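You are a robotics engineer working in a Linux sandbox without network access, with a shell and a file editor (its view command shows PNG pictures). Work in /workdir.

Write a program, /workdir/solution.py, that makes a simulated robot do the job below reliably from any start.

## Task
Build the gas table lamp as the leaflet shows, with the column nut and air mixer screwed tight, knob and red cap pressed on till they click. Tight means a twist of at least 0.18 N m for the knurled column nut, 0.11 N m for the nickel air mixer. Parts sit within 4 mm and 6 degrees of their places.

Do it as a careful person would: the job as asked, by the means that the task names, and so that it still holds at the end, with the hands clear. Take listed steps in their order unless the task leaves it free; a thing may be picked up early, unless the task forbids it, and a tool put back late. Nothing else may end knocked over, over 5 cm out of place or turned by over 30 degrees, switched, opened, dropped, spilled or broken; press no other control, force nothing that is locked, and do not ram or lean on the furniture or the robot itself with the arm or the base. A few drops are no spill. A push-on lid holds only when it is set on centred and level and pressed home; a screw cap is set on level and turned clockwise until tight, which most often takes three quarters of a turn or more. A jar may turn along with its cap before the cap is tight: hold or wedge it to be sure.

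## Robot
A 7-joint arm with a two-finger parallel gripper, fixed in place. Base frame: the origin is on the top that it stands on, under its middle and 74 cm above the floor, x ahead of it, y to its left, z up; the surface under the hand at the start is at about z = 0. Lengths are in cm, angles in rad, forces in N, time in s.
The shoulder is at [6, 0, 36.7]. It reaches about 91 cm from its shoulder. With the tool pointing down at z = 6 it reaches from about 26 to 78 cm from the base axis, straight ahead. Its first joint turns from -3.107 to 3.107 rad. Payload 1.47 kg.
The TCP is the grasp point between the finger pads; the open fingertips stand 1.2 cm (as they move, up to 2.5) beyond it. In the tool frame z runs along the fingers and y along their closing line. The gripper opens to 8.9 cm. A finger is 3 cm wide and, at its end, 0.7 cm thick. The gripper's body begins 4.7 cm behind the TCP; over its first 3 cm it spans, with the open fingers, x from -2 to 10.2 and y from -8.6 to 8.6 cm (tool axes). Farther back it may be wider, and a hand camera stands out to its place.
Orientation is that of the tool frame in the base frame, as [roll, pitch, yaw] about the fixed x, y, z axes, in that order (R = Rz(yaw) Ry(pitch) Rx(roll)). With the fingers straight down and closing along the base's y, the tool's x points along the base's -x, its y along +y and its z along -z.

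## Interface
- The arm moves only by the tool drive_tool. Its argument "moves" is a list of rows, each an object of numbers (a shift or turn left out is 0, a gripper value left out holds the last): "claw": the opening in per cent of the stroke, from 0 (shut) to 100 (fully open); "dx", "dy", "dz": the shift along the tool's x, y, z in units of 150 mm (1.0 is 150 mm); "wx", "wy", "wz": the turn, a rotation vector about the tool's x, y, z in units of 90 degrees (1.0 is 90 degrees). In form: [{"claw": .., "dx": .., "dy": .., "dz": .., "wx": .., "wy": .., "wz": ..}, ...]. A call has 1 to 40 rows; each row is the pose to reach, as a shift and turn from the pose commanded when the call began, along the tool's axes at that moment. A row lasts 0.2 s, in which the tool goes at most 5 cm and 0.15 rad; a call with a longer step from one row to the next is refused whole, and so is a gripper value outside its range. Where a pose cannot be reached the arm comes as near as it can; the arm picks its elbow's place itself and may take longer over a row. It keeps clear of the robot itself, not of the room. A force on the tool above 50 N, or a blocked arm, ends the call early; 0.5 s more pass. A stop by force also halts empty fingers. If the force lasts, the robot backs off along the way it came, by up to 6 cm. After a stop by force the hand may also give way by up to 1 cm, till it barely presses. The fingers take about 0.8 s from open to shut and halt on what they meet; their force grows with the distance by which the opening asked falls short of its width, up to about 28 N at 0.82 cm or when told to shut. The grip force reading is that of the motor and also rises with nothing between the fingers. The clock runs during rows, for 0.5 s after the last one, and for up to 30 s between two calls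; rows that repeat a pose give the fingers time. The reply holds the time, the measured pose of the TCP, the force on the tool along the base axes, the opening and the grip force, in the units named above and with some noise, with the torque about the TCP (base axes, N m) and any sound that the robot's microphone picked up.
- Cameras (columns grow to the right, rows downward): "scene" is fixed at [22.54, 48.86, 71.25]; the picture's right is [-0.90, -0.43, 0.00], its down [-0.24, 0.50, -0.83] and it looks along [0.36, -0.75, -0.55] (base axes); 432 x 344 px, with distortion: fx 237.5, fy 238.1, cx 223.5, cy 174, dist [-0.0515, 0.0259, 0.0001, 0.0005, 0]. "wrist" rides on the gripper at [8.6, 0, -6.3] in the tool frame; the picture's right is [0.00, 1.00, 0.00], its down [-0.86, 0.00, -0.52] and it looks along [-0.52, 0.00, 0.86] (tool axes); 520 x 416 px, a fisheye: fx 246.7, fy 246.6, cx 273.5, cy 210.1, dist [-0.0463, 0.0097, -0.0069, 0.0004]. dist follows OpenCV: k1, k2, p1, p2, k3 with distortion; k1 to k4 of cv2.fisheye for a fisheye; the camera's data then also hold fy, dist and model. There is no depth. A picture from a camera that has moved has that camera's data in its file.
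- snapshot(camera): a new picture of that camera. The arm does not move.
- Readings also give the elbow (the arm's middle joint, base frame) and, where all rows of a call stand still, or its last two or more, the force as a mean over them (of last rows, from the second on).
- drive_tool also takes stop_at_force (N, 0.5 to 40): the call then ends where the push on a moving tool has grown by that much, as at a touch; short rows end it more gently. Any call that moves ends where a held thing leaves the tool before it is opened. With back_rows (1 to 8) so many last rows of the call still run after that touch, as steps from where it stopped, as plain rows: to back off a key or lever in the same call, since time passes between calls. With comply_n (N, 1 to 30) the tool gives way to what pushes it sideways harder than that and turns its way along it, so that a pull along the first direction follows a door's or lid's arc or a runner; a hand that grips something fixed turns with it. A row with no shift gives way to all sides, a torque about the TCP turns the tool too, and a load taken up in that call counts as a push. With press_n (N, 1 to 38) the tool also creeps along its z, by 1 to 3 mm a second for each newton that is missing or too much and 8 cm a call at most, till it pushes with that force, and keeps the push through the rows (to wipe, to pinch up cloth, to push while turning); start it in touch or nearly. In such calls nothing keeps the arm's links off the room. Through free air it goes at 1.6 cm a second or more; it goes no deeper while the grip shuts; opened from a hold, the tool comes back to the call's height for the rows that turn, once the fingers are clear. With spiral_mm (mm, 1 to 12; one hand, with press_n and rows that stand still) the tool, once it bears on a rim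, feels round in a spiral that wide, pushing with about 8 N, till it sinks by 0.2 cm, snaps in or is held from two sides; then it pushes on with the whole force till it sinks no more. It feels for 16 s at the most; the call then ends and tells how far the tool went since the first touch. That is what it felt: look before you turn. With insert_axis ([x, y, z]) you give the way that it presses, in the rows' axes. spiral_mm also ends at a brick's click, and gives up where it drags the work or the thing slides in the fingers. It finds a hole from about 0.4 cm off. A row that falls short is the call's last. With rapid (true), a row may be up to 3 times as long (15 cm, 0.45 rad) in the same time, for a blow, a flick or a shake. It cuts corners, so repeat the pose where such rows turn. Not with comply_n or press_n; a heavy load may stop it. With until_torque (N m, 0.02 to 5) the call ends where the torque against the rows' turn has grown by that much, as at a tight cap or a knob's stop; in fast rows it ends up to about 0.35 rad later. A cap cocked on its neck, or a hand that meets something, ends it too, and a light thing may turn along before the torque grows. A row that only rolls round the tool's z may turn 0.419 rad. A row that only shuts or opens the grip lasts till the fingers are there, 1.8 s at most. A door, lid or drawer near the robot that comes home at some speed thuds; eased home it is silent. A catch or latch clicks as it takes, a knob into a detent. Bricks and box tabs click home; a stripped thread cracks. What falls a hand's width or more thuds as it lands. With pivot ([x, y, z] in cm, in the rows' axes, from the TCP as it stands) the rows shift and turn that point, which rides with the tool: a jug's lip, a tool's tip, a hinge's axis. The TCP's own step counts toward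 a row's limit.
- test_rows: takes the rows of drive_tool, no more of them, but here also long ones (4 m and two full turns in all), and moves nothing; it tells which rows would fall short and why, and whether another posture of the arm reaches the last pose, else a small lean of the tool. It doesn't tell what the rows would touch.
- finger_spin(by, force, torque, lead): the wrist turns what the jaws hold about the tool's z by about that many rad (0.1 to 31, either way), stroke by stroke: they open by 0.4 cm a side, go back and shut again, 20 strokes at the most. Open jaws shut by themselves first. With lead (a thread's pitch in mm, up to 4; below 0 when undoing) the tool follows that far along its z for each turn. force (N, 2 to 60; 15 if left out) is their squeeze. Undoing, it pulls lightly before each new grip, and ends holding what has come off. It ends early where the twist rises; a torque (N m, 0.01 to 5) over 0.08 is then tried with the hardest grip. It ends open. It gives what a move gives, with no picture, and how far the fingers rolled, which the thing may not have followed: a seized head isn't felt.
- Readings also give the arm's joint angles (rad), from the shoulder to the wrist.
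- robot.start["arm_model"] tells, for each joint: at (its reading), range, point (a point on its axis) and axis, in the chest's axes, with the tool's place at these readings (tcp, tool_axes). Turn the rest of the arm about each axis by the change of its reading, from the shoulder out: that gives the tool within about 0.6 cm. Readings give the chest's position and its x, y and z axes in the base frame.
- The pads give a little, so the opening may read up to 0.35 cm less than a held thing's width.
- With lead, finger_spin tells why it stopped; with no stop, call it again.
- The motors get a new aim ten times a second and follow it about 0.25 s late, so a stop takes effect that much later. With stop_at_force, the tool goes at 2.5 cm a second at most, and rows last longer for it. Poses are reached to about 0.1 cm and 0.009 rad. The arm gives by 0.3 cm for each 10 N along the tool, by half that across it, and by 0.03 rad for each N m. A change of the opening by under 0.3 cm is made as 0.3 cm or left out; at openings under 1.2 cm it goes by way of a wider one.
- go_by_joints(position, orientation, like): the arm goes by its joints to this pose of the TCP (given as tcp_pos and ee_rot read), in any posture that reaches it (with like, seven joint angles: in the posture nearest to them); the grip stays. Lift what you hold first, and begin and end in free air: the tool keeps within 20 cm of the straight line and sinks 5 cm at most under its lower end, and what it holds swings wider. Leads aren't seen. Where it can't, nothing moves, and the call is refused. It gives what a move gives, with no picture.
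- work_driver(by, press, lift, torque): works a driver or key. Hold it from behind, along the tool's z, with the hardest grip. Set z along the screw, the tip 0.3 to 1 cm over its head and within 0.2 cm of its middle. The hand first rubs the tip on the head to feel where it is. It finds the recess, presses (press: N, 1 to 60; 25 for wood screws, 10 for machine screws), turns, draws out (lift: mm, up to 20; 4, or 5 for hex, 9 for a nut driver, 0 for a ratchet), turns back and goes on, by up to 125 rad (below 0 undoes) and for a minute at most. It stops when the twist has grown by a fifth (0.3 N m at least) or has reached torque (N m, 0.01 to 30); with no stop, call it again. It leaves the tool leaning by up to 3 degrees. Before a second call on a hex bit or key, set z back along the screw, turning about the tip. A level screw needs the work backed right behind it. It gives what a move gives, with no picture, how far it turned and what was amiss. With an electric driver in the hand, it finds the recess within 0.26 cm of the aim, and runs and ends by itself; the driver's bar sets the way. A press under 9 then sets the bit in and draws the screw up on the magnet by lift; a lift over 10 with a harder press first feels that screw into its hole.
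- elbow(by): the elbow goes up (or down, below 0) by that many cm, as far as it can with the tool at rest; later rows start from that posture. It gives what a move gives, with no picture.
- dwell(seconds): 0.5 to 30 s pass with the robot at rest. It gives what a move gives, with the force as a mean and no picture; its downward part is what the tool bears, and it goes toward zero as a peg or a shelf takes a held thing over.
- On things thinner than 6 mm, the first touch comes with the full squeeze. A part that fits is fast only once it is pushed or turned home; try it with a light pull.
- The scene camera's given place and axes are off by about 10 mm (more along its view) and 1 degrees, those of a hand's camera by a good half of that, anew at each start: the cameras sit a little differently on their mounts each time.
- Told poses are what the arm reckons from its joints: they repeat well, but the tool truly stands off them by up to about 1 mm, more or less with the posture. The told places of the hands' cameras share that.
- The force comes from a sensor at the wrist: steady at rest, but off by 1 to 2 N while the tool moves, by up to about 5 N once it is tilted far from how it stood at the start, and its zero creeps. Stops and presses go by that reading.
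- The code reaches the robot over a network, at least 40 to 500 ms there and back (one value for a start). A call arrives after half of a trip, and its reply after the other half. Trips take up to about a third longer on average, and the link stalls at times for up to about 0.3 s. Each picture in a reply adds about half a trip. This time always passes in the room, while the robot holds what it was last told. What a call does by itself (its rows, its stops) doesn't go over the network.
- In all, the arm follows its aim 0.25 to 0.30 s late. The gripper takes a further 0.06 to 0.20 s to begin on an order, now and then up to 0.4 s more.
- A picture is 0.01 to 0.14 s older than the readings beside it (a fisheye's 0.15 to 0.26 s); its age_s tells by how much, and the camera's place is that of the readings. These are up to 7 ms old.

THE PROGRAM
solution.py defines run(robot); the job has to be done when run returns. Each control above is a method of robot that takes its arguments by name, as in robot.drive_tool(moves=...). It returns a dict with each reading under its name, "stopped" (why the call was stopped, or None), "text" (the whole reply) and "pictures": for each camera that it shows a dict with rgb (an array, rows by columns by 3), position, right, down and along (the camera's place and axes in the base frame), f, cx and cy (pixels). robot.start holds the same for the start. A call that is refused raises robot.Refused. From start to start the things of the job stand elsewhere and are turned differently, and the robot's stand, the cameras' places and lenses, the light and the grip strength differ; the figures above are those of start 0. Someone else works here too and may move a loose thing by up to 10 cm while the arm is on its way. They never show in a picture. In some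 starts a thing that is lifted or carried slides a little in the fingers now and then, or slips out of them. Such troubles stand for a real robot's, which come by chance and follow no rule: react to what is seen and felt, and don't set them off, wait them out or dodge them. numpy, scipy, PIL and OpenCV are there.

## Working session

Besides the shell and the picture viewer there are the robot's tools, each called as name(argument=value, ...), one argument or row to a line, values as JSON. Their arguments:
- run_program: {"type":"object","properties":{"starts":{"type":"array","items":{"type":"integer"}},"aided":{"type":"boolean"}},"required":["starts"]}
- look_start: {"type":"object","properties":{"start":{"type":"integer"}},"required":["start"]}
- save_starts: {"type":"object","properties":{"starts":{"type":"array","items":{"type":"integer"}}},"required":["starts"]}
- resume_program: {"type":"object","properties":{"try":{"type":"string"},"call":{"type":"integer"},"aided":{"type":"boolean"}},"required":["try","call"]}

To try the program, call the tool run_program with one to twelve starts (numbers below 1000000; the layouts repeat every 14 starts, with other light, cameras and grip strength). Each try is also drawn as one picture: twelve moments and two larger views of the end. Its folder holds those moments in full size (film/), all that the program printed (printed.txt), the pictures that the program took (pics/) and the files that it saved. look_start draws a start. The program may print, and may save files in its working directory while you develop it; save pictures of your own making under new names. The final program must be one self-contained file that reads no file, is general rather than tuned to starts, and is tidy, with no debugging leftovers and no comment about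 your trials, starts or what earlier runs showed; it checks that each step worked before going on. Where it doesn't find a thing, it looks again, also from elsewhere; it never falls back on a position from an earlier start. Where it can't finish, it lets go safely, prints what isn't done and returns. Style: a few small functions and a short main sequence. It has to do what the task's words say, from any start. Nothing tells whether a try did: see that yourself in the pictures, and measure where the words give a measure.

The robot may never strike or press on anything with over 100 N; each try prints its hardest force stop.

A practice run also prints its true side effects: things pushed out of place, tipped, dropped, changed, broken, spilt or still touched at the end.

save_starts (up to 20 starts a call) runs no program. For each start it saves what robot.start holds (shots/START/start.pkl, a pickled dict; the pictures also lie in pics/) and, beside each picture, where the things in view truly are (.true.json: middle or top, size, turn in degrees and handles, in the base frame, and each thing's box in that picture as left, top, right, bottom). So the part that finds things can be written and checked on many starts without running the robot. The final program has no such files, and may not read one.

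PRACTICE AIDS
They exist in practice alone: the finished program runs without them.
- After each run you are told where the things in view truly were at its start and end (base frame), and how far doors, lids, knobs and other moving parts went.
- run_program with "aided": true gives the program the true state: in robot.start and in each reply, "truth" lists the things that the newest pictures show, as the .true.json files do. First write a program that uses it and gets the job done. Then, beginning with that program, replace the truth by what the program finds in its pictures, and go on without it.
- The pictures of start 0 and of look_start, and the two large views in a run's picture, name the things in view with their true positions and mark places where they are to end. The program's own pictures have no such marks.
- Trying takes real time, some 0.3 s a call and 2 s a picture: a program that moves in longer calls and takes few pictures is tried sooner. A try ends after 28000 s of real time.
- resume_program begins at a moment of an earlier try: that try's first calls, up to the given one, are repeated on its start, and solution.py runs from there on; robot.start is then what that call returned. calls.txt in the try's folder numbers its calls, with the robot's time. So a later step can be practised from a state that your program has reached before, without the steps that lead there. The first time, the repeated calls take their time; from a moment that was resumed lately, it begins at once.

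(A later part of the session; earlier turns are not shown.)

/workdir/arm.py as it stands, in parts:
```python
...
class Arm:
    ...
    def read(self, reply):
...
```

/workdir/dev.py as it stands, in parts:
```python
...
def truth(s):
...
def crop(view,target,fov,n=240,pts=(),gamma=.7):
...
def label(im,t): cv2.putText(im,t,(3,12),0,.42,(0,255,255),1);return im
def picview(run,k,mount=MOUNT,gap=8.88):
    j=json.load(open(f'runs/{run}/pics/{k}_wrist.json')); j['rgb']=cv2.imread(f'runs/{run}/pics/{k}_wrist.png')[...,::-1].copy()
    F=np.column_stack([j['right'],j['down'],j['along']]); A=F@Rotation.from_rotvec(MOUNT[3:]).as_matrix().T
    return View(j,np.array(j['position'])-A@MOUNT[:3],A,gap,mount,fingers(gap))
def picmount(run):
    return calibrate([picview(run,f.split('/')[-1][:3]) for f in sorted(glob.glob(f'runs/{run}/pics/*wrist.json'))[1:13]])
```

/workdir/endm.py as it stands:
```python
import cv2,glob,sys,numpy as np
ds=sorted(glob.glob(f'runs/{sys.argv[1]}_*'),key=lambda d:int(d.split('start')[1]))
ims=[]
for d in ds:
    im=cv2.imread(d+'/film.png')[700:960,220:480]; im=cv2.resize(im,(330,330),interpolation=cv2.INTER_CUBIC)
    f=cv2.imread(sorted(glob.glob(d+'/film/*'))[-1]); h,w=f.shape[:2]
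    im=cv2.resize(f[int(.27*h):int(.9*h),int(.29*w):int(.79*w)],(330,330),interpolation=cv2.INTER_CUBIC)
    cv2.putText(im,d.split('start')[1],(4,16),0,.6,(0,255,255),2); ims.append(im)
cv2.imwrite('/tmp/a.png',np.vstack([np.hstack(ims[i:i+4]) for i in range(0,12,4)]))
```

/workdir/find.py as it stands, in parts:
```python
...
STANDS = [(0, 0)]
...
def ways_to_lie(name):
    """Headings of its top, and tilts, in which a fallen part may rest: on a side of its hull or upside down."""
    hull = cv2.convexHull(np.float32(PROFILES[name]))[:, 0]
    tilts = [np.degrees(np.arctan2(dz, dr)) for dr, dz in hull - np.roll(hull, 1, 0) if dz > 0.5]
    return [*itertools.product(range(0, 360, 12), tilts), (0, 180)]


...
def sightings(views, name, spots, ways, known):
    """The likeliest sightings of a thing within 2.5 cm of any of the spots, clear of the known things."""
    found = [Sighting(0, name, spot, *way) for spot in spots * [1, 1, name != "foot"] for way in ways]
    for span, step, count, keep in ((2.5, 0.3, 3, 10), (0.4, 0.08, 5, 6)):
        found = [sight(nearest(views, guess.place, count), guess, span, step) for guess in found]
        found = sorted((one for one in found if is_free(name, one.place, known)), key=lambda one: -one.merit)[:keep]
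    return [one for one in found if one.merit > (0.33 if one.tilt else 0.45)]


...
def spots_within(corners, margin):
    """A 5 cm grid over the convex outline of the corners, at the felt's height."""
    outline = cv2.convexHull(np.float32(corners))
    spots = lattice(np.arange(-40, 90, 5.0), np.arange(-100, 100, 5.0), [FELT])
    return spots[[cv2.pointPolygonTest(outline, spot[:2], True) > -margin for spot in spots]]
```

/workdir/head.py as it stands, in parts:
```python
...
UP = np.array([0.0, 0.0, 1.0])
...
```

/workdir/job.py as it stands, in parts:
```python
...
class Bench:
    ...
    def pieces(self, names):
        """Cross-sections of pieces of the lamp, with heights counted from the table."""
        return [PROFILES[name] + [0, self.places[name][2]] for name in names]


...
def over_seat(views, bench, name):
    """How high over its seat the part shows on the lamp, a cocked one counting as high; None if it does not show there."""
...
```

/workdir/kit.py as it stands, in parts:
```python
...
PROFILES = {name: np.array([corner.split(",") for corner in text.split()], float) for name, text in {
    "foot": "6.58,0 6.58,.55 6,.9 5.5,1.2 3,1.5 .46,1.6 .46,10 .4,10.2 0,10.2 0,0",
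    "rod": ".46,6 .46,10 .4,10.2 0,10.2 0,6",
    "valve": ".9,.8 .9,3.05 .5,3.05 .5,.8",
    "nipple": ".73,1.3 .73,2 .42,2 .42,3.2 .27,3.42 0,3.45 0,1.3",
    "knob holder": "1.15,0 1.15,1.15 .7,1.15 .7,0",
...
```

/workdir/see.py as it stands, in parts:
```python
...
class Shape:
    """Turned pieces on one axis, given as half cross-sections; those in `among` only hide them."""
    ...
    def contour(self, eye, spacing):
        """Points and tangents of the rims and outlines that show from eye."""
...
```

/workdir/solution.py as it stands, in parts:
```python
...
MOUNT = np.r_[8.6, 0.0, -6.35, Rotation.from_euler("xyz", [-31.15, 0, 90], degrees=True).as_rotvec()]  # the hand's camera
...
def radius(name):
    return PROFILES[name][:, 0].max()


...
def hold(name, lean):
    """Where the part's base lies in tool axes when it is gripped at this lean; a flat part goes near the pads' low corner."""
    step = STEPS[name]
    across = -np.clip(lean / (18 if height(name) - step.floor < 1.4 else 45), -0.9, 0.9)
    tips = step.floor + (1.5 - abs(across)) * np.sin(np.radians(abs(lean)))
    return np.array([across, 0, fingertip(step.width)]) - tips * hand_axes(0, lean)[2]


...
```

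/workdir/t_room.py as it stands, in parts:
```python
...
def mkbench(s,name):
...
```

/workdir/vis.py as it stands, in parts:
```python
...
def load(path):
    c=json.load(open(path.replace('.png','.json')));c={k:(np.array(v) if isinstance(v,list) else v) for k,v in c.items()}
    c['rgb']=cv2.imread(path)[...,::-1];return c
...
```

View /tmp/a.png

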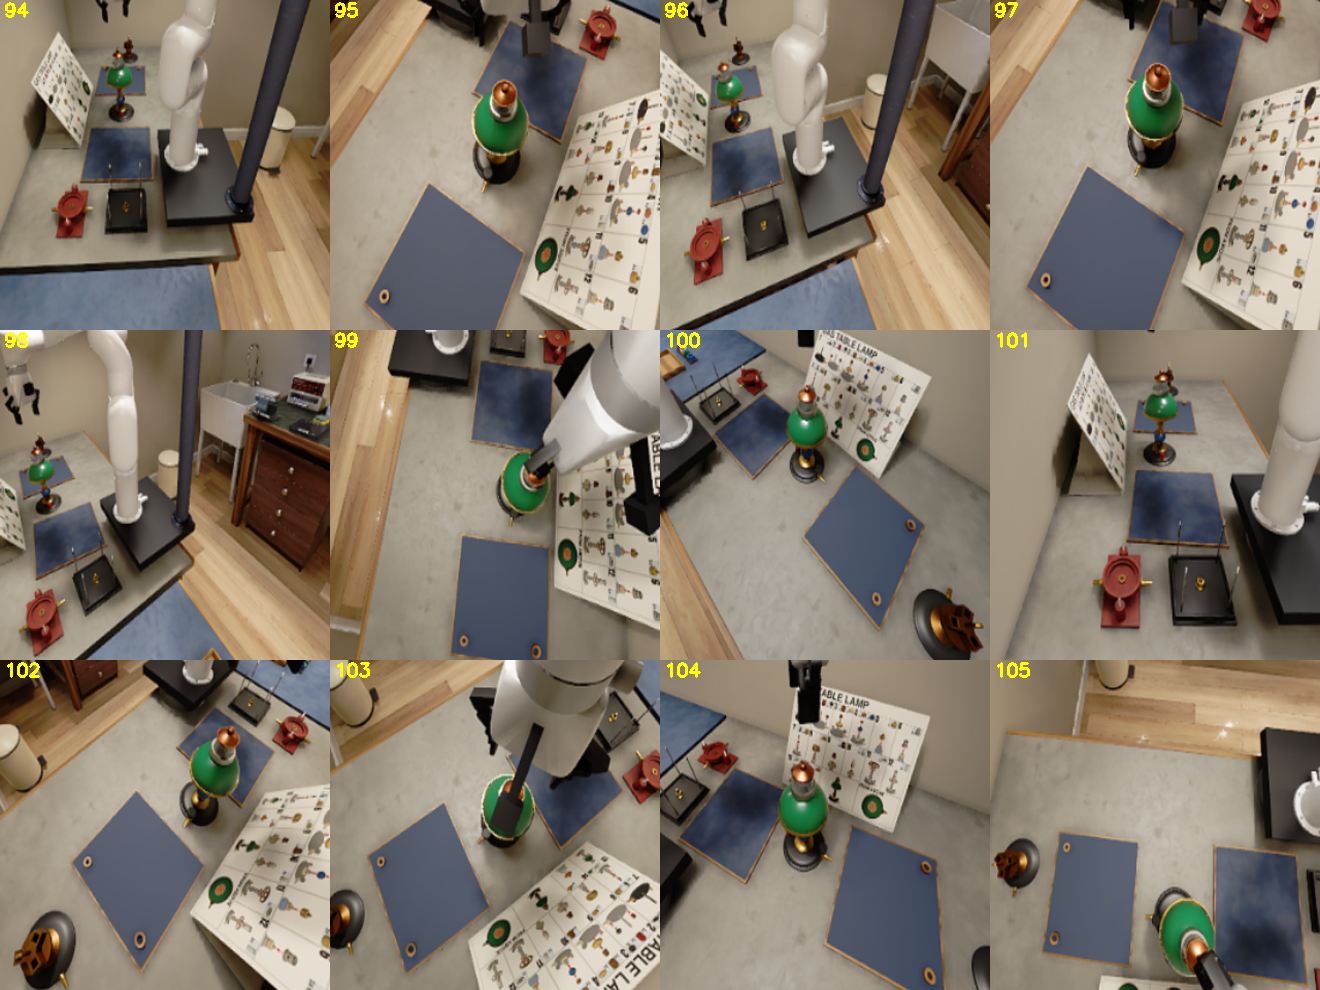

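run_program(
  starts=[106,107,108,109,110,111,112,113,114,115,116,117],
)

```text
start 106: the program ran to its end; ended at 1332 s after 513 calls; force stops 0; side effects: none; picture: runs/047_start106/film.png
truly, at the start (base frame, cm): table lamp foot middle [34.0, -38.9, 5.1], turned -101.0 degrees; brass foot cover middle [21.3, -22.8, 1.6], turned -85.0 degrees; bronze spindle middle [21.3, -54.0, 1.9], turned -90.0 degrees; blue china ball middle [35.4, -61.2, 2.4], turned -90.0 degrees; copper collar middle [21.3, -60.6, 1.4], turned -90.0 degrees; air shutter ring middle [28.3, -60.6, 1.7], turned -90.0 degrees; blued mixing tube middle [42.3, -73.8, 3.3], turned -90.0 degrees; pierced gallery middle [31.3, -22.0, 1.8], turned -85.0 degrees; bronze burner head middle [28.3, -67.2, 1.9], turned -90.0 degrees; white lamp mantle middle [35.3, -73.8, 3.4], turned -90.0 degrees; shade carrier middle [22.5, -8.4, 1.5], turned -85.0 degrees; glass chimney middle [43.0, -62.6, 5.9], turned -90.0 degrees; green glass shade middle [37.6, -7.1, 4.3], turned -85.0 degrees; nickel shade crown middle [41.2, -21.1, 1.5], turned -85.0 degrees; copper smoke cowl middle [38.8, -54.0, 2.5], turned -90.0 degrees; nickel air mixer middle [28.3, -54.0, 2.3], turned -90.0 degrees
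truly, at the end (base frame, cm): table lamp foot middle [34.0, -38.9, 5.1], turned -101.0 degrees; brass foot cover middle [34.2, -37.5, 2.3], turned -85.0 degrees; blue china ball middle [34.2, -37.5, 6.5], turned 31.0 degrees; shade carrier middle [34.2, -37.5, 15.6], turned -101.0 degrees; glass chimney middle [34.3, -37.4, 20.1], turned -84.0 degrees; green glass shade middle [34.3, -37.5, 18.7], turned -125.0 degrees; nickel shade crown middle [34.3, -37.5, 21.8], turned -88.0 degrees; copper smoke cowl middle [34.3, -37.5, 25.9], turned -85.0 degrees; black gas knob middle [33.1, -43.6, 3.2], turned -60.0 degrees; gas table lamp leaflet middle [57.7, -40.8, 13.3], turned -90.0 degrees

start 107: the program ran to its end; ended at 1478 s after 540 calls; force stops 1, the hardest at 50 N; side effects: none; picture: runs/047_start107/film.png
truly, at the start (base frame, cm): table lamp foot middle [25.8, -40.0, 5.1], turned -93.0 degrees; brass foot cover middle [16.8, -22.8, 1.6], turned -90.0 degrees; bronze spindle middle [16.3, -54.0, 1.9], turned -90.0 degrees; blue china ball middle [30.4, -61.2, 2.4], turned -90.0 degrees; copper collar middle [16.3, -60.6, 1.4], turned -90.0 degrees; air shutter ring middle [23.3, -60.6, 1.7], turned -90.0 degrees; blued mixing tube middle [37.3, -73.8, 3.3], turned -90.0 degrees; pierced gallery middle [26.8, -22.8, 1.8], turned -90.0 degrees; bronze burner head middle [23.3, -67.2, 1.9], turned -90.0 degrees; white lamp mantle middle [30.3, -73.8, 3.4], turned -90.0 degrees; shade carrier middle [19.2, -8.5, 1.5], turned -90.0 degrees; glass chimney middle [38.0, -62.6, 5.9], turned -90.0 degrees; green glass shade middle [34.4, -8.5, 4.3], turned -90.0 degrees; nickel shade crown middle [36.8, -22.8, 1.5], turned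 -90.0 degrees; copper smoke cowl middle [33.8, -54.0, 2.5], turned -90.0 degrees; knurled column nut middle [16.3, -67.2, 2.2], turned -90.0 degrees
truly, at the end (base frame, cm): table lamp foot middle [25.8, -39.9, 5.1], turned -94.0 degrees; brass foot cover middle [25.8, -38.6, 2.3], turned -124.0 degrees; white lamp mantle middle [25.9, -38.7, 19.1], turned -71.0 degrees; shade carrier middle [25.9, -38.5, 15.6], turned -130.0 degrees; glass chimney middle [25.9, -38.5, 20.1], turned -90.0 degrees; green glass shade middle [25.9, -38.5, 18.7], turned -136.0 degrees; nickel shade crown middle [25.9, -38.5, 21.8], turned -106.0 degrees; copper smoke cowl middle [26.0, -38.5, 25.9], turned -90.0 degrees; black gas knob middle [25.5, -44.7, 3.2], turned -76.0 degrees; gas table lamp leaflet middle [52.6, -40.5, 13.3], turned -89.0 degrees

start 108: the program ran to its end; ended at 1319 s after 568 calls; force stops 0; side effects: none; picture: runs/047_start108/film.png
truly, at the start (base frame, cm): table lamp foot middle [30.3, -39.2, 5.1], turned -88.0 degrees; brass foot cover middle [20.3, -22.1, 1.6], turned -91.0 degrees; bronze spindle middle [20.6, -54.0, 1.9], turned -92.0 degrees; blue china ball middle [34.5, -61.6, 2.4], turned -92.0 degrees; copper collar middle [20.4, -60.6, 1.4], turned -92.0 degrees; air shutter ring middle [27.4, -60.8, 1.7], turned -92.0 degrees; blued mixing tube middle [41.0, -74.4, 3.3], turned -92.0 degrees; pierced gallery middle [30.3, -22.4, 1.8], turned -91.0 degrees; bronze burner head middle [27.2, -67.4, 1.9], turned -92.0 degrees; white lamp mantle middle [34.0, -74.2, 3.4], turned -92.0 degrees; shade carrier middle [23.0, -7.9, 1.5], turned -91.0 degrees; glass chimney middle [42.1, -63.2, 5.9], turned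 -92.0 degrees; green glass shade middle [38.2, -8.2, 4.3], turned -91.0 degrees; nickel shade crown middle [40.3, -22.6, 1.5], turned -91.0 degrees; copper smoke cowl middle [38.1, -54.5, 2.5], turned -92.0 degrees; knurled column nut middle [20.2, -67.2, 2.2], turned -92.0 degrees
truly, at the end (base frame, cm): table lamp foot middle [30.3, -39.2, 5.1], turned -88.0 degrees; brass foot cover middle [30.2, -37.8, 2.3], turned -92.0 degrees; white lamp mantle middle [30.3, -37.8, 19.1], turned -100.0 degrees; shade carrier middle [30.3, -37.8, 15.6], turned -114.0 degrees; glass chimney middle [30.3, -37.8, 20.1], turned -92.0 degrees; green glass shade middle [30.4, -37.7, 18.7], turned -134.0 degrees; nickel shade crown middle [30.4, -37.7, 21.8], turned -95.0 degrees; copper smoke cowl middle [30.4, -37.8, 25.9], turned -90.0 degrees; black gas knob middle [30.5, -44.0, 3.2], turned -73.0 degrees; gas table lamp leaflet middle [57.1, -37.9, 13.3], turned -90.0 degrees

start 109: the program ran to its end; ended at 1347 s after 591 calls; force stops 0; side effects: none; picture: runs/047_start109/film.png
truly, at the start (base frame, cm): table lamp foot middle [30.6, -38.4, 5.1], turned -87.0 degrees; brass foot cover middle [21.1, -21.5, 1.6], turned -90.0 degrees; bronze spindle middle [20.9, -54.5, 1.9], turned -92.0 degrees; blue china ball middle [34.8, -62.1, 2.4], turned -92.0 degrees; copper collar middle [20.7, -61.1, 1.4], turned -92.0 degrees; air shutter ring middle [27.7, -61.3, 1.7], turned -92.0 degrees; blued mixing tube middle [41.3, -74.9, 3.3], turned -92.0 degrees; pierced gallery middle [31.1, -21.4, 1.8], turned -90.0 degrees; bronze burner head middle [27.5, -67.9, 1.9], turned -92.0 degrees; white lamp mantle middle [34.3, -74.7,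 3.4], turned -92.0 degrees; shade carrier middle [23.5, -7.2, 1.5], turned -90.0 degrees; glass chimney middle [42.3, -63.7, 5.9], turned -92.0 degrees; green glass shade middle [38.7, -7.1, 4.3], turned -90.0 degrees; nickel shade crown middle [41.1, -21.4, 1.5], turned -90.0 degrees; copper smoke cowl middle [38.4, -55.0, 2.5], turned -92.0 degrees; knurled column nut middle [20.5, -67.7, 2.2], turned -92.0 degrees
truly, at the end (base frame, cm): table lamp foot middle [30.6, -38.4, 5.1], turned -87.0 degrees; brass foot cover middle [30.5, -37.0, 2.3], turned -90.0 degrees; blue china ball middle [30.5, -37.0, 6.5], turned 26.0 degrees; white lamp mantle middle [30.5, -37.1, 19.1], turned -149.0 degrees; shade carrier middle [30.6, -36.9, 15.6], turned -114.0 degrees; glass chimney middle [30.6, -37.0, 20.1], turned -88.0 degrees; green glass shade middle [30.7, -37.0, 18.7], turned -133.0 degrees; nickel shade crown middle [30.7, -37.0, 21.8], turned -95.0 degrees; copper smoke cowl middle [30.6, -37.0, 25.9], turned -89.0 degrees; black gas knob middle [30.8, -43.2, 3.2], turned -73.0 degrees; gas table lamp leaflet middle [57.3, -38.1, 13.3], turned -91.0 degrees
spindle: it slipped out of the fingers

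start 110: the program ran to its end; ended at 1259 s after 548 calls; force stops 1, the hardest at 50 N; side effects: none; picture: runs/047_start110/film.png
truly, at the start (base frame, cm): table lamp foot middle [32.4, -39.2, 5.1], turned -93.0 degrees; brass foot cover middle [20.7, -23.8, 1.6], turned -91.0 degrees; bronze spindle middle [21.3, -54.0, 1.9], turned -90.0 degrees; blue china ball middle [35.4, -61.2, 2.4], turned -90.0 degrees; copper collar middle [21.3, -60.6, 1.4], turned -90.0 degrees; air shutter ring middle [28.3, -60.6, 1.7], turned -90.0 degrees; blued mixing tube middle [42.3, -73.8, 3.3], turned -90.0 degrees; pierced gallery middle [30.7, -23.9, 1.8], turned -91.0 degrees; bronze burner head middle [28.3, -67.2, 1.9], turned -90.0 degrees; white lamp mantle middle [35.3, -73.8, 3.4], turned -90.0 degrees; shade carrier middle [23.3, -9.5, 1.5], turned -91.0 degrees; glass chimney middle [43.0, -62.6, 5.9], turned -90.0 degrees; green glass shade middle [38.5, -9.7, 4.3], turned -91.0 degrees; nickel shade crown middle [40.7, -24.1, 1.5], turned -91.0 degrees; copper smoke cowl middle [38.8, -54.0, 2.5], turned -90.0 degrees; knurled column nut middle [21.3, -67.2, 2.2], turned -90.0 degrees
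truly, at the end (base frame, cm): table lamp foot middle [32.4, -39.2, 5.1], turned -93.0 degrees; brass foot cover middle [32.5, -37.7, 2.3], turned -88.0 degrees; blue china ball middle [32.5, -37.7, 6.5], turned 29.0 degrees; shade carrier middle [32.6, -37.7, 15.6], turned -127.0 degrees; glass chimney middle [32.6, -37.7, 20.1], turned -85.0 degrees; green glass shade middle [32.6, -37.7, 18.7], turned -129.0 degrees; nickel shade crown middle [32.6, -37.7, 21.8], turned -101.0 degrees; copper smoke cowl middle [32.6, -37.8, 25.9], turned -86.0 degrees; black gas knob middle [32.2, -43.9, 3.2], turned -61.0 degrees; gas table lamp leaflet middle [57.1, -40.3, 13.3], turned -90.0 degrees

start 111: the program ran to its end; ended at 1377 s after 565 calls; force stops 0; side effects: none; picture: runs/047_start111/film.png
truly, at the start (base frame, cm): table lamp foot middle [29.7, -38.8, 5.1], turned -89.0 degrees; brass foot cover middle [20.8, -22.8, 1.6], turned -85.0 degrees; bronze spindle middle [21.3, -54.0, 1.9], turned -90.0 degrees; blue china ball middle [35.4, -61.2, 2.4], turned -90.0 degrees; copper collar middle [21.3, -60.6, 1.4], turned -90.0 degrees; air shutter ring middle [28.3, -60.6, 1.7], turned -90.0 degrees; blued mixing tube middle [42.3, -73.8, 3.3], turned -90.0 degrees; pierced gallery middle [30.8, -22.0, 1.8], turned -85.0 degrees; bronze burner head middle [28.3, -67.2, 1.9], turned -90.0 degrees; white lamp mantle middle [35.3, -73.8, 3.4], turned -90.0 degrees; shade carrier middle [22.0, -8.4, 1.5], turned -85.0 degrees; glass chimney middle [43.0, -62.6, 5.9], turned -90.0 degrees; green glass shade middle [37.2, -7.1, 4.3], turned -85.0 degrees; nickel shade crown middle [40.8, -21.2, 1.5], turned -85.0 degrees; copper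 smoke cowl middle [38.8, -54.0, 2.5], turned -90.0 degrees; knurled column nut middle [21.3, -67.2, 2.2], turned -90.0 degrees
truly, at the end (base frame, cm): table lamp foot middle [29.7, -38.8, 5.1], turned -89.0 degrees; brass foot cover middle [29.7, -37.4, 2.3], turned -89.0 degrees; white lamp mantle middle [29.7, -37.4, 19.1], turned -147.0 degrees; shade carrier middle [29.7, -37.5, 15.6], turned -115.0 degrees; glass chimney middle [29.8, -37.5, 20.1], turned -88.0 degrees; green glass shade middle [29.7, -37.5, 18.7], turned -131.0 degrees; nickel shade crown middle [29.7, -37.5, 21.8], turned -102.0 degrees; copper smoke cowl middle [29.8, -37.5, 25.9], turned -89.0 degrees; black gas knob middle [29.8, -43.6, 3.2], turned -63.0 degrees; gas table lamp leaflet middle [58.5, -38.2, 13.3], turned -90.0 degrees
burner head: it slipped out of the fingers
shade carrier: it slipped out of the fingers

start 112: the program ran to its end; ended at 1417 s after 554 calls; force stops 0; side effects: none; picture: runs/047_start112/film.png
truly, at the start (base frame, cm): table lamp foot middle [33.2, -40.5, 5.1], turned -91.0 degrees; brass foot cover middle [19.0, -22.6, 1.6], turned -97.0 degrees; bronze spindle middle [19.2, -53.7, 1.9], turned -90.0 degrees; blue china ball middle [33.3, -61.0, 2.4], turned -90.0 degrees; copper collar middle [19.2, -60.3, 1.4], turned -90.0 degrees; air shutter ring middle [26.2, -60.3, 1.7], turned -90.0 degrees; blued mixing tube middle [40.1, -73.6, 3.3], turned -90.0 degrees; pierced gallery middle [28.9, -23.8, 1.8], turned -97.0 degrees; bronze burner head middle [26.1, -66.9, 1.9], turned -90.0 degrees; white lamp mantle middle [33.1, -73.6, 3.4], turned -90.0 degrees; shade carrier middle [23.1, -8.6, 1.5],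 turned -97.0 degrees; glass chimney middle [40.9, -62.4, 5.9], turned -90.0 degrees; green glass shade middle [38.2, -10.5, 4.3], turned -97.0 degrees; nickel shade crown middle [38.9, -24.9, 1.5], turned -97.0 degrees; copper smoke cowl middle [36.7, -53.8, 2.5], turned -90.0 degrees; knurled column nut middle [19.1, -66.9, 2.2], turned -90.0 degrees
truly, at the end (base frame, cm): table lamp foot middle [33.2, -40.5, 5.1], turned -91.0 degrees; brass foot cover middle [33.2, -39.1, 2.3], turned -90.0 degrees; white lamp mantle middle [33.2, -39.1, 19.1], turned -116.0 degrees; shade carrier middle [33.3, -39.1, 15.6], turned -125.0 degrees; glass chimney middle [33.2, -39.1, 20.1], turned -85.0 degrees; green glass shade middle [33.3, -39.1, 18.7], turned -134.0 degrees; nickel shade crown middle [33.3, -39.1, 21.8], turned -95.0 degrees; copper smoke cowl middle [33.3, -39.1, 25.9], turned -86.0 degrees; black gas knob middle [33.1, -45.3, 3.2], turned -70.0 degrees; gas table lamp leaflet middle [57.0, -39.0, 13.3], turned -90.0 degrees

start 113: the program ran to its end; ended at 665 s after 345 calls; force stops 1, the hardest at 50 N; side effects: none; picture: runs/047_start113/film.png
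truly, at the start (base frame, cm): table lamp foot middle [33.4, -39.5, 5.1], turned -97.0 degrees; brass foot cover middle [20.6, -21.7, 1.6], turned -90.0 degrees; bronze spindle middle [20.8, -54.7, 1.9], turned -89.0 degrees; blue china ball middle [35.1, -61.5, 2.4], turned -89.0 degrees; copper collar middle [21.0, -61.3, 1.4], turned -89.0 degrees; air shutter ring middle [28.0, -61.1, 1.7], turned -89.0 degrees; blued mixing tube middle [42.3, -74.0, 3.3], turned -89.0 degrees; pierced gallery middle [30.6, -21.8, 1.8], turned -90.0 degrees; bronze burner head middle [28.1, -67.7, 1.9], turned -89.0 degrees; white lamp mantle middle [35.3, -74.1, 3.4], turned -89.0 degrees; shade carrier middle [23.1, -7.4, 1.5], turned -90.0 degrees; glass chimney middle [42.7, -62.8, 5.9], turned -89.0 degrees; green glass shade middle [38.3, -7.5, 4.3], turned -90.0 degrees; nickel shade crown middle [40.6, -21.8, 1.5], turned -90.0 degrees; copper smoke cowl middle [38.3, -54.3, 2.5], turned -89.0 degrees; knurled column nut middle [21.1, -67.9, 2.2], turned -89.0 degrees
truly, at the end (base frame, cm): table lamp foot middle [33.4, -39.5, 5.1], turned -97.0 degrees; brass foot cover middle [33.6, -38.1, 2.3], turned -112.0 degrees; bronze spindle middle [20.8, -54.7, 1.9], turned -89.0 degrees; blue china ball middle [35.1, -61.5, 2.4], turned -89.0 degrees; copper collar middle [21.0, -61.3, 1.4], turned -89.0 degrees; air shutter ring middle [28.0, -61.1, 1.7], turned -89.0 degrees; blued mixing tube middle [42.3, -74.0, 3.3], turned -89.0 degrees; pierced gallery middle [30.6, -21.8, 1.8], turned -90.0 degrees; bronze burner head middle [28.1, -67.7, 1.9], turned -89.0 degrees; white lamp mantle middle [35.3, -74.1, 3.4], turned -89.0 degrees; shade carrier middle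 [23.1, -7.4, 1.5], turned -90.0 degrees; glass chimney middle [42.7, -62.8, 5.9], turned -89.0 degrees; green glass shade middle [38.3, -7.5, 4.3], turned -90.0 degrees; nickel shade crown middle [40.6, -21.8, 1.5], turned -90.0 degrees; copper smoke cowl middle [38.3, -54.3, 2.5], turned -89.0 degrees; knurled column nut middle [21.1, -67.9, 2.2], turned -89.0 degrees
foot cover: it slipped out of the fingers
foot cover: it does not sit on its seat
foot cover: it does not sit on its seat
foot cover: the arm fell short (None)
foot cover: it does not sit on its seat
foot cover: it does not sit on its seat
Stopped: the foot cover could not be fitted. Not done: foot cover, spindle, china ball, collar, column nut, air mixer, shutter ring, mixing tube, gallery, burner head, mantle, shade carrier, chimney, shade, shade crown, smoke cowl.

start 114: the program ran to its end; ended at 1283 s after 535 calls; force stops 0; side effects: none; picture: runs/047_start114/film.png
truly, at the start (base frame, cm): table lamp foot middle [34.1, -39.3, 5.1], turned -97.0 degrees; brass foot cover middle [21.4, -22.3, 1.6], turned -89.0 degrees; bronze spindle middle [20.6, -54.7, 1.9], turned -92.0 degrees; blue china ball middle [34.5, -62.4, 2.4], turned -92.0 degrees; copper collar middle [20.4, -61.3, 1.4], turned -92.0 degrees; air shutter ring middle [27.4, -61.5, 1.7], turned -92.0 degrees; blued mixing tube middle [40.9, -75.2, 3.3], turned -92.0 degrees; pierced gallery middle [31.4, -22.1, 1.8], turned -89.0 degrees; bronze burner head middle [27.2, -68.1, 1.9], turned -92.0 degrees; white lamp mantle middle [33.9, -74.9, 3.4], turned -92.0 degrees; shade carrier middle [23.5, -7.9, 1.5], turned -89.0 degrees; glass chimney middle [42.0, -64.0, 5.9], turned -92.0 degrees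; green glass shade middle [38.7, -7.7, 4.3], turned -89.0 degrees; nickel shade crown middle [41.4, -21.9, 1.5], turned -89.0 degrees; copper smoke cowl middle [38.1, -55.3, 2.5], turned -92.0 degrees; knurled column nut middle [20.2, -67.9, 2.2], turned -92.0 degrees
truly, at the end (base frame, cm): table lamp foot middle [34.1, -39.3, 5.1], turned -97.0 degrees; brass foot cover middle [34.3, -37.9, 2.3], turned -87.0 degrees; blue china ball middle [34.3, -37.9, 6.5], turned 30.0 degrees; white lamp mantle middle [34.4, -38.0, 19.1], turned -166.0 degrees; shade carrier middle [34.4, -37.9, 15.6], turned -98.0 degrees; glass chimney middle [34.5, -37.9, 20.1], turned -85.0 degrees; green glass shade middle [34.4, -37.9, 18.7], turned -129.0 degrees; nickel shade crown middle [34.4, -37.9, 21.8], turned -101.0 degrees; copper smoke cowl middle [34.5, -37.9, 25.9], turned -85.0 degrees; black gas knob middle [33.6, -44.1, 3.2], turned -60.0 degrees; gas table lamp leaflet middle [57.7, -40.4, 13.3], turned -92.0 degrees

start 115: the program ran to its end; ended at 1291 s after 529 calls; force stops 0; side effects: none; picture: runs/047_start115/film.png
truly, at the start (base frame, cm): table lamp foot middle [34.4, -38.5, 5.1], turned -82.0 degrees; brass foot cover middle [19.8, -21.5, 1.6], turned -93.0 degrees; bronze spindle middle [20.5, -53.1, 1.9], turned -93.0 degrees; blue china ball middle [34.1, -61.1, 2.4], turned -93.0 degrees; copper collar middle [20.1, -59.7, 1.4], turned -93.0 degrees; air shutter ring middle [27.1, -60.1, 1.7], turned -93.0 degrees; blued mixing tube middle [40.4, -74.0, 3.3], turned -93.0 degrees; pierced gallery middle [29.8, -22.1, 1.8], turned -93.0 degrees; bronze burner head middle [26.7, -66.7, 1.9], turned -93.0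 degrees; white lamp mantle middle [33.4, -73.7, 3.4], turned -93.0 degrees; shade carrier middle [23.0, -7.4, 1.5], turned -93.0 degrees; glass chimney middle [41.7, -62.9, 5.9], turned -93.0 degrees; green glass shade middle [38.2, -8.3, 4.3], turned -93.0 degrees; nickel shade crown middle [39.8, -22.7, 1.5], turned -93.0 degrees; copper smoke cowl middle [37.9, -54.1, 2.5], turned -93.0 degrees; knurled column nut middle [19.7, -66.3, 2.2], turned -93.0 degrees
truly, at the end (base frame, cm): table lamp foot middle [34.4, -38.5, 5.1], turned -82.0 degrees; white lamp mantle middle [34.3, -37.2, 19.1], turned -116.0 degrees; shade carrier middle [34.3, -37.1, 15.6], turned -103.0 degrees; glass chimney middle [34.4, -37.1, 20.1], turned -89.0 degrees; green glass shade middle [34.4, -37.1, 18.7], turned -132.0 degrees; nickel shade crown middle [34.4, -37.1, 21.8], turned -91.0 degrees; copper smoke cowl middle [34.4, -37.2, 25.9], turned -86.0 degrees; black gas knob middle [35.1, -43.3, 3.2], turned -100.0 degrees; gas table lamp leaflet middle [57.8, -38.0, 13.3], turned -88.0 degrees

start 116: the program ran to its end; ended at 1244 s after 538 calls; force stops 0; side effects: none; picture: runs/047_start116/film.png
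truly, at the start (base frame, cm): table lamp foot middle [33.7, -33.4, 5.1], turned -85.0 degrees; brass foot cover middle [20.4, -18.6, 1.6], turned -90.0 degrees; bronze spindle middle [20.1, -47.9, 1.9], turned -88.0 degrees; blue china ball middle [34.4, -54.8, 2.4], turned -88.0 degrees; copper collar middle [20.3, -54.5, 1.4], turned -88.0 degrees; air shutter ring middle [27.3, -54.4, 1.7], turned -88.0 degrees; blued mixing tube middle [41.6, -67.2, 3.3], turned -88.0 degrees; pierced gallery middle [30.4, -18.5, 1.8], turned -90.0 degrees; bronze burner head middle [27.4, -60.9, 1.9], turned -88.0 degrees; white lamp mantle middle [34.6, -67.4, 3.4], turned -88.0 degrees; shade carrier middle [22.7, -4.3, 1.5], turned -90.0 degrees; glass chimney middle [42.0, -56.0, 5.9], turned -88.0 degrees; green glass shade middle [37.9, -4.2, 4.3], turned -90.0 degrees; nickel shade crown middle [40.4, -18.5, 1.5], turned -90.0 degrees; copper smoke cowl middle [37.6, -47.5, 2.5], turned -88.0 degrees; knurled column nut middle [20.4, -61.1, 2.2], turned -88.0 degrees
truly, at the end (base frame, cm): table lamp foot middle [33.7, -33.4, 5.1], turned -85.0 degrees; brass foot cover middle [33.6, -32.0, 2.3], turned -84.0 degrees; white lamp mantle middle [33.6, -32.1, 19.1], turned -111.0 degrees; shade carrier middle [33.7, -32.1, 15.6], turned -85.0 degrees; glass chimney middle [33.7, -32.1, 20.1], turned -80.0 degrees; green glass shade middle [33.8, -32.1, 18.7], turned -132.0 degrees; nickel shade crown middle [33.8, -32.1, 21.8], turned -81.0 degrees; copper smoke cowl middle [33.8, -32.1, 25.9], turned -81.0 degrees; black gas knob middle [34.1, -38.2, 3.2], turned -115.0 degrees; gas table lamp leaflet middle [57.7, -34.0, 13.3], turned -91.0 degrees

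start 117: the program ran to its end; ended at 1342 s after 506 calls; force stops 0; side effects: none; picture: runs/047_start117/film.png
truly, at the start (base frame, cm): table lamp foot middle [31.1, -38.9, 5.1], turned -85.0 degrees; brass foot cover middle [21.3, -22.3, 1.6], turned -88.0 degrees; bronze spindle middle [21.3, -54.0, 1.9], turned -90.0 degrees; blue china ball middle [35.4, -61.2, 2.4], turned -90.0 degrees; copper collar middle [21.3, -60.6, 1.4], turned -90.0 degrees; air shutter ring middle [28.3, -60.6, 1.7], turned -90.0 degrees; blued mixing tube middle [42.3, -73.8, 3.3], turned -90.0 degrees; pierced gallery middle [31.3, -21.9, 1.8], turned -88.0 degrees; bronze burner head middle [28.3, -67.2, 1.9], turned -90.0 degrees; white lamp mantle middle [35.3, -73.8, 3.4], turned -90.0 degrees; shade carrier middle [23.2, -7.9, 1.5], turned -88.0 degrees; glass chimney middle [43.0, -62.6, 5.9], turned -90.0 degrees; green glass shade middle [38.4, -7.4, 4.3], turned -88.0 degrees; nickel shade crown middle [41.3, -21.6, 1.5], turned -88.0 degrees; copper smoke cowl middle [38.8, -54.0, 2.5], turned -90.0 degrees; knurled column nut middle [21.3, -67.2, 2.2], turned -90.0 degrees
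truly, at the end (base frame, cm): table lamp foot middle [31.1, -38.9, 5.1], turned -85.0 degrees; brass foot cover middle [31.0, -37.4, 2.3], turned -91.0 degrees; white lamp mantle middle [31.1, -37.5, 19.1], turned -148.0 degrees; shade carrier middle [31.1, -37.5, 15.6], turned -119.0 degrees; glass chimney middle [31.0, -37.5, 20.1], turned -87.0 degrees; green glass shade middle [31.0, -37.5, 18.7], turned -131.0 degrees; nickel shade crown middle [31.0, -37.5, 21.8], turned 167.0 degrees; copper smoke cowl middle [31.0, -37.5, 25.9], turned -87.0 degrees; black gas knob middle [31.6, -43.6, 3.2], turned -71.0 degrees; gas table lamp leaflet middle [58.3, -38.6, 13.3], turned -90.0 degrees
```

```bash
cd /workdir && ls runs/047_start113/pics | grep wrist.png | cut -c1-3 | tail -n +24 | xargs; cat mont.py
```

```text
104 145 148 152 164 166 169 171 173 176 178 181 189 192 198 201 203 206 210 212 215 217 220 230 233 245 252 258 260 262 266 269 271 273 283 285 287 291 295 304 307 319 326 332 334 336 340 343 345 347 350 359 363 376 382 384 386
import cv2,numpy as np,sys
ims=[]
for k in sys.argv[2:]:
    im=cv2.imread(f'/workdir/runs/{sys.argv[1]}/pics/{k}_wrist.png'); im=np.uint8(255*(im/255)**.8); cv2.putText(im,str(k),(3,14),0,.5,(0,255,255),1); ims.append(im)
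ims+= [ims[0]*0]*(-len(ims)%3)
cv2.imwrite('/tmp/a.png',np.vstack([np.hstack(ims[i:i+3]) for i in range(0,len(ims),3)]))
```

```bash
cd /workdir && cat > t_113.py <<'EOF'
__name__='x'; exec(open('t_room.py').read())
run='047_start113'; m=picmount(run); n='foot cover'; b=mkbench(113,'spindle'); SHOTS.append([None]*8); ims=[]
print(m,b.places['rod'])
for ks in (['252'],['258','260','262'],['326'],['332','334','336'],['376'],['382','384','386']):
    vs=[picview(run,k,m,6.8) for k in ks]; LOG.clear(); print(ks,over_seat(vs,b,n),LOG)
    sh=Shape([PROFILES[n]+[0,1.6]],b.pieces(['foot'])); p=b.places['rod']
    if len(ims)<8: ims+=[crop(v,p+2*UP,12,240,q) for v in vs for q in ([],[p+sh.contour(v.eye-p,.3)[0]])]
cv2.imwrite('/tmp/a.png',np.vstack([np.hstack(ims[::2]),np.hstack(ims[1::2])]))
EOF
python3 t_113.py; grep -h 'cover:check over seat' runs/0{24,29,37,38,42}*/log.txt | awk '{print $8}' | sort -n | xargs
```

```text
[ 8.514  0.027 -5.773 -0.431 -0.427  1.531] [ 33.571 -38.11    0.   ]
['252'] 0.7000399992012236 ['* 0  over seat 0.70 0.86 0 []']
['258', '260', '262'] 0.7665133348000084 ['* 0  over seat 0.77 0.83 0 []']
['326'] 0.7333333333333331 ['* 0  over seat 0.73 0.87 0 []']
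['332', '334', '336'] 0.7998300024844953 ['* 0  over seat 0.80 0.83 0 []']
['376'] 0.7333333333333331 ['* 0  over seat 0.73 0.88 0 []']
['382', '384', '386'] 0.8333333333333331 ['* 0  over seat 0.83 0.82 0 []']
0.94 0.95 0.97 0.97 0.98 1.00 1.00 1.00 1.03grep: runs/024*/log.txt: No such file or directory
grep: runs/029*/log.txt: No such file or directory
grep: runs/038*/log.txt: No such file or directory
```

View /tmp/a.png

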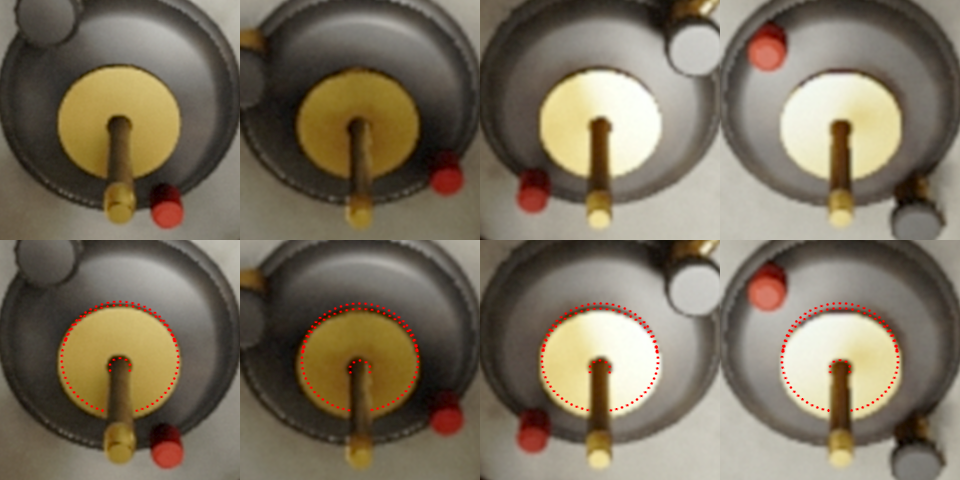

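```bash
cd /workdir && cat > t_113b.py <<'EOF'
__name__='x'; exec(open('t_room.py').read()); exec(open('find.py').read().replace('(0.33 if one.tilt else 0.45)','-1'))
run='047_start113'; m=picmount(run); n='foot cover'; b=mkbench(113,n); ims=[]
for k in '181 189 192 198 201 203 206 210 212 215 217 220 230'.split(): print(k,picview(run,k,m).tcp.round(1),end='; ')
print(); vs=[picview(run,k,m,7) for k in sys.argv[1:]]
sp=spots_within([b.places[n][:2]],10)
for w in (STANDS,[(0,180)]):
    for z in (1,0): f=sightings(vs,n,sp*[1,1,z],w,{})[0]; print(f); g=f if z and w==STANDS else g
cv2.imwrite('/tmp/a.png',np.hstack([crop(v,g.place+UP,14,240) for v in vs]))
EOF
python3 t_113b.py 206 210 212
```

```text
181 [ 22.3 -40.6   6.9]; 189 [ 28.6 -31.2  16. ]; 192 [ 33.6 -38.2  14.3]; 198 [ 33.5 -38.1  14.7]; 201 [ 29.  -40.3  22. ]; 203 [ 36.5 -42.3  22. ]; 206 [ 37.1 -34.6  22. ]; 210 [ 29.1 -40.3  22.1]; 212 [ 36.4 -42.2  22. ]; 215 [ 37.1 -34.5  22. ]; 217 [ 31.9 -35.9  16. ]; 220 [ 33.2 -37.6   8.8]; 230 [ 35.1 -35.7  16. ]; 
Sighting(merit=np.float64(0.6556292741718374), name='foot cover', place=array([ 30.705, -21.635,   0.9  ]), heading=0, tilt=0)
Sighting(merit=np.float64(0.4373339289198014), name='foot cover', place=array([ 30.625, -21.802,   0.   ]), heading=0, tilt=0)
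Sighting(merit=np.float64(0.37377795517604545), name='foot cover', place=array([ 30.865, -22.34 ,   0.9  ]), heading=0, tilt=180)
Sighting(merit=np.float64(0.4664925885469395), name='foot cover', place=array([ 30.625, -21.483,   0.   ]), heading=0, tilt=180)
```

View /tmp/a.png

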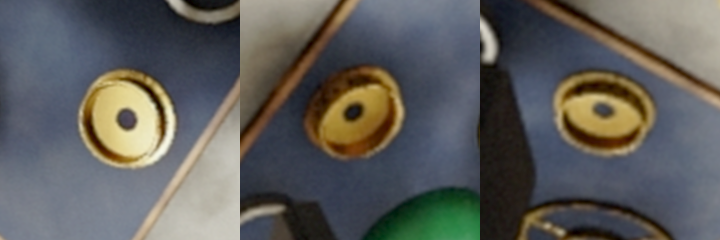

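```bash
cd /workdir && cat > t_113b.py <<'EOF'
__name__='x'; exec(open('t_room.py').read()); exec(open('find.py').read().replace('(0.33 if one.tilt else 0.45)','-1'))
run='047_start113'; m=picmount(run); n='foot cover'
vs=[picview(run,k,m,7) for k in sys.argv[1:]]; sp=np.array([[22.3,-40.6,.9]])
print(sorted(set(round(float(t)) for _,t in ways_to_lie(n))),picview(run,'152',m).tcp)
for w in (STANDS,[(0,180)],ways_to_lie(n)[:-1],[(h,169) for h in range(0,360,30)],[(h,156) for h in range(0,360,30)]):
    for z in (1,0): f=sightings(vs,n,sp*[1,1,z],w,{})[0]; print(round(f.merit,2),f.place,f.heading,f.tilt)
cv2.imwrite('/tmp/a.png',np.hstack([crop(v,sp[0],11,240) for v in vs+[picview(run,'181',m,7)]]))
EOF
python3 t_113b.py 171 173 176
```

```text
[90, 180] [ 20.587 -21.749   6.967]
0.65 [ 22.3  -40.68   0.9 ] 0 0
0.56 [ 22.38 -40.76   0.  ] 0 0
0.09 [ 22.22 -40.6    0.9 ] 0 180
0.51 [ 22.3  -40.68   0.  ] 0 180
-0.2 [ 24.095 -38.645   0.9  ] 240 90.0
0.06 [ 23.55 -39.27   0.  ] 240 90.0
0.35 [ 22.22 -40.6    0.9 ] 210 169
0.68 [ 22.3 -40.6   0. ] 60 169
0.29 [ 22.38 -40.68   0.9 ] 180 156
0.54 [ 22.22 -40.6    0.  ] 330 156
```

View /tmp/a.png

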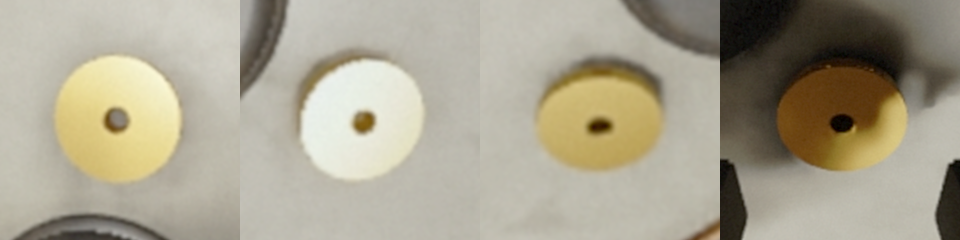

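```bash
cd /workdir && cat > t_flip.py <<'EOF'
exec(open('dev.py').read())
ims=[]
for run,n in (('045_start95','burner head'),('045_start97','shade carrier'),('045_start100','shade crown'),('045_start104','spindle'),('047_start109','spindle'),('047_start111','burner head'),('047_start111','shade carrier')):
    s=int(run.split('start')[1]); T=truth(s)[n]; P=[]
    for f in sorted(glob.glob(f'runs/{run}/pics/*wrist.json')):
        j=json.load(open(f)); A=np.column_stack([j['right'],j['down'],j['along']])@Rotation.from_rotvec(MOUNT[3:]).as_matrix().T
        tcp=np.array(j['position'])-A@MOUNT[:3]; p=tcp+A@hold(n,np.degrees(np.arcsin(A[2,0])))
        if tcp[2]<11: P.append((f.split('/')[-1][:3],p))
    i=min(k for k,(_,p) in enumerate(P) if np.hypot(*(p-T)[:2])<1.2)
    print(run,n,[(k,(p-T)[:2].round(1)) for k,p in P[i:i+2]])
    ims.append(np.vstack([label(crop(picview(run,k),np.r_[p[:2],1.6],2*radius(n)+3,180),f'{s} {n}') for k,p in P[i:i+2]]))
cv2.imwrite('/tmp/b.png',np.hstack(ims))
EOF
python3 t_flip.py; python3 endm.py 047; cmp solution.py runs/047_start117/solution.py && echo same
```

```text
045_start95 burner head [('418', array([-0.1,  0. ])), ('438', array([-0.1,  0.1]))]
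045_start97 shade carrier [('453', array([ 0.1, -0.1])), ('473', array([ 0.1, -0. ]))]
045_start100 shade crown [('789', array([-0.1, -0. ])), ('809', array([-0.3, -0.2]))]
045_start104 spindle [('166', array([ 0., -0.])), ('187', array([0.2, 0.3]))]
047_start109 spindle [('168', array([-0. , -0.1])), ('189', array([0.5, 0.1]))]
047_start111 burner head [('417', array([-0., -0.])), ('437', array([-0.2, -0.1]))]
047_start111 shade carrier [('483', array([ 0.1, -0.1])), ('502', array([0.1, 0. ]))]
same
```

View /tmp/b.png

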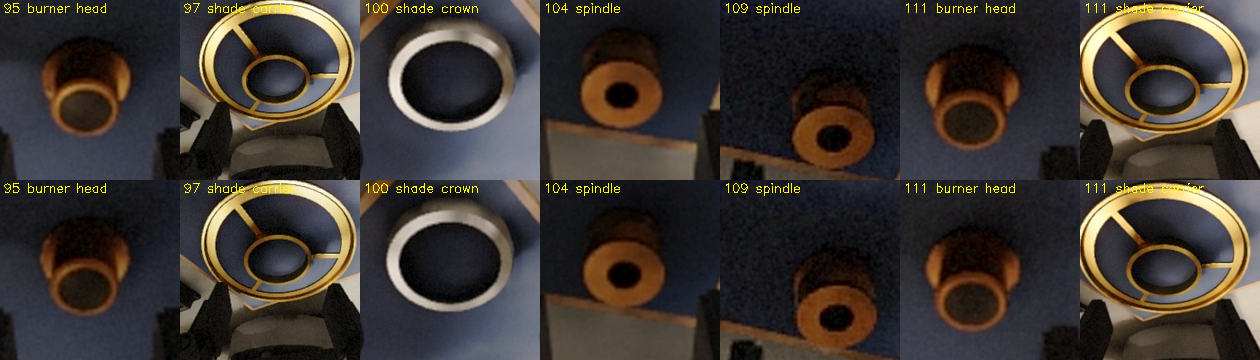

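View /tmp/a.png

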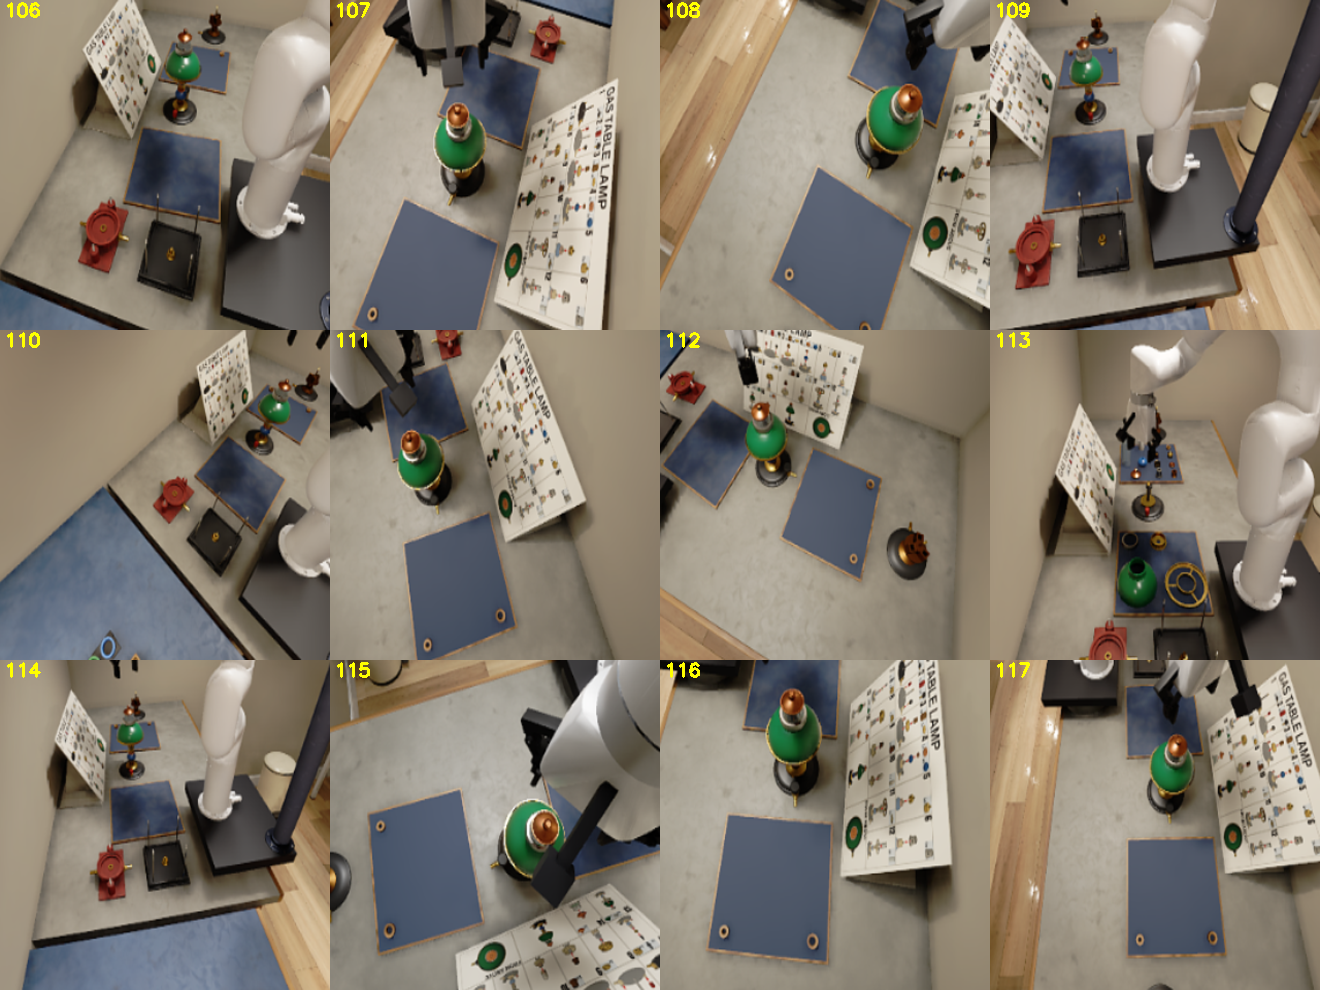

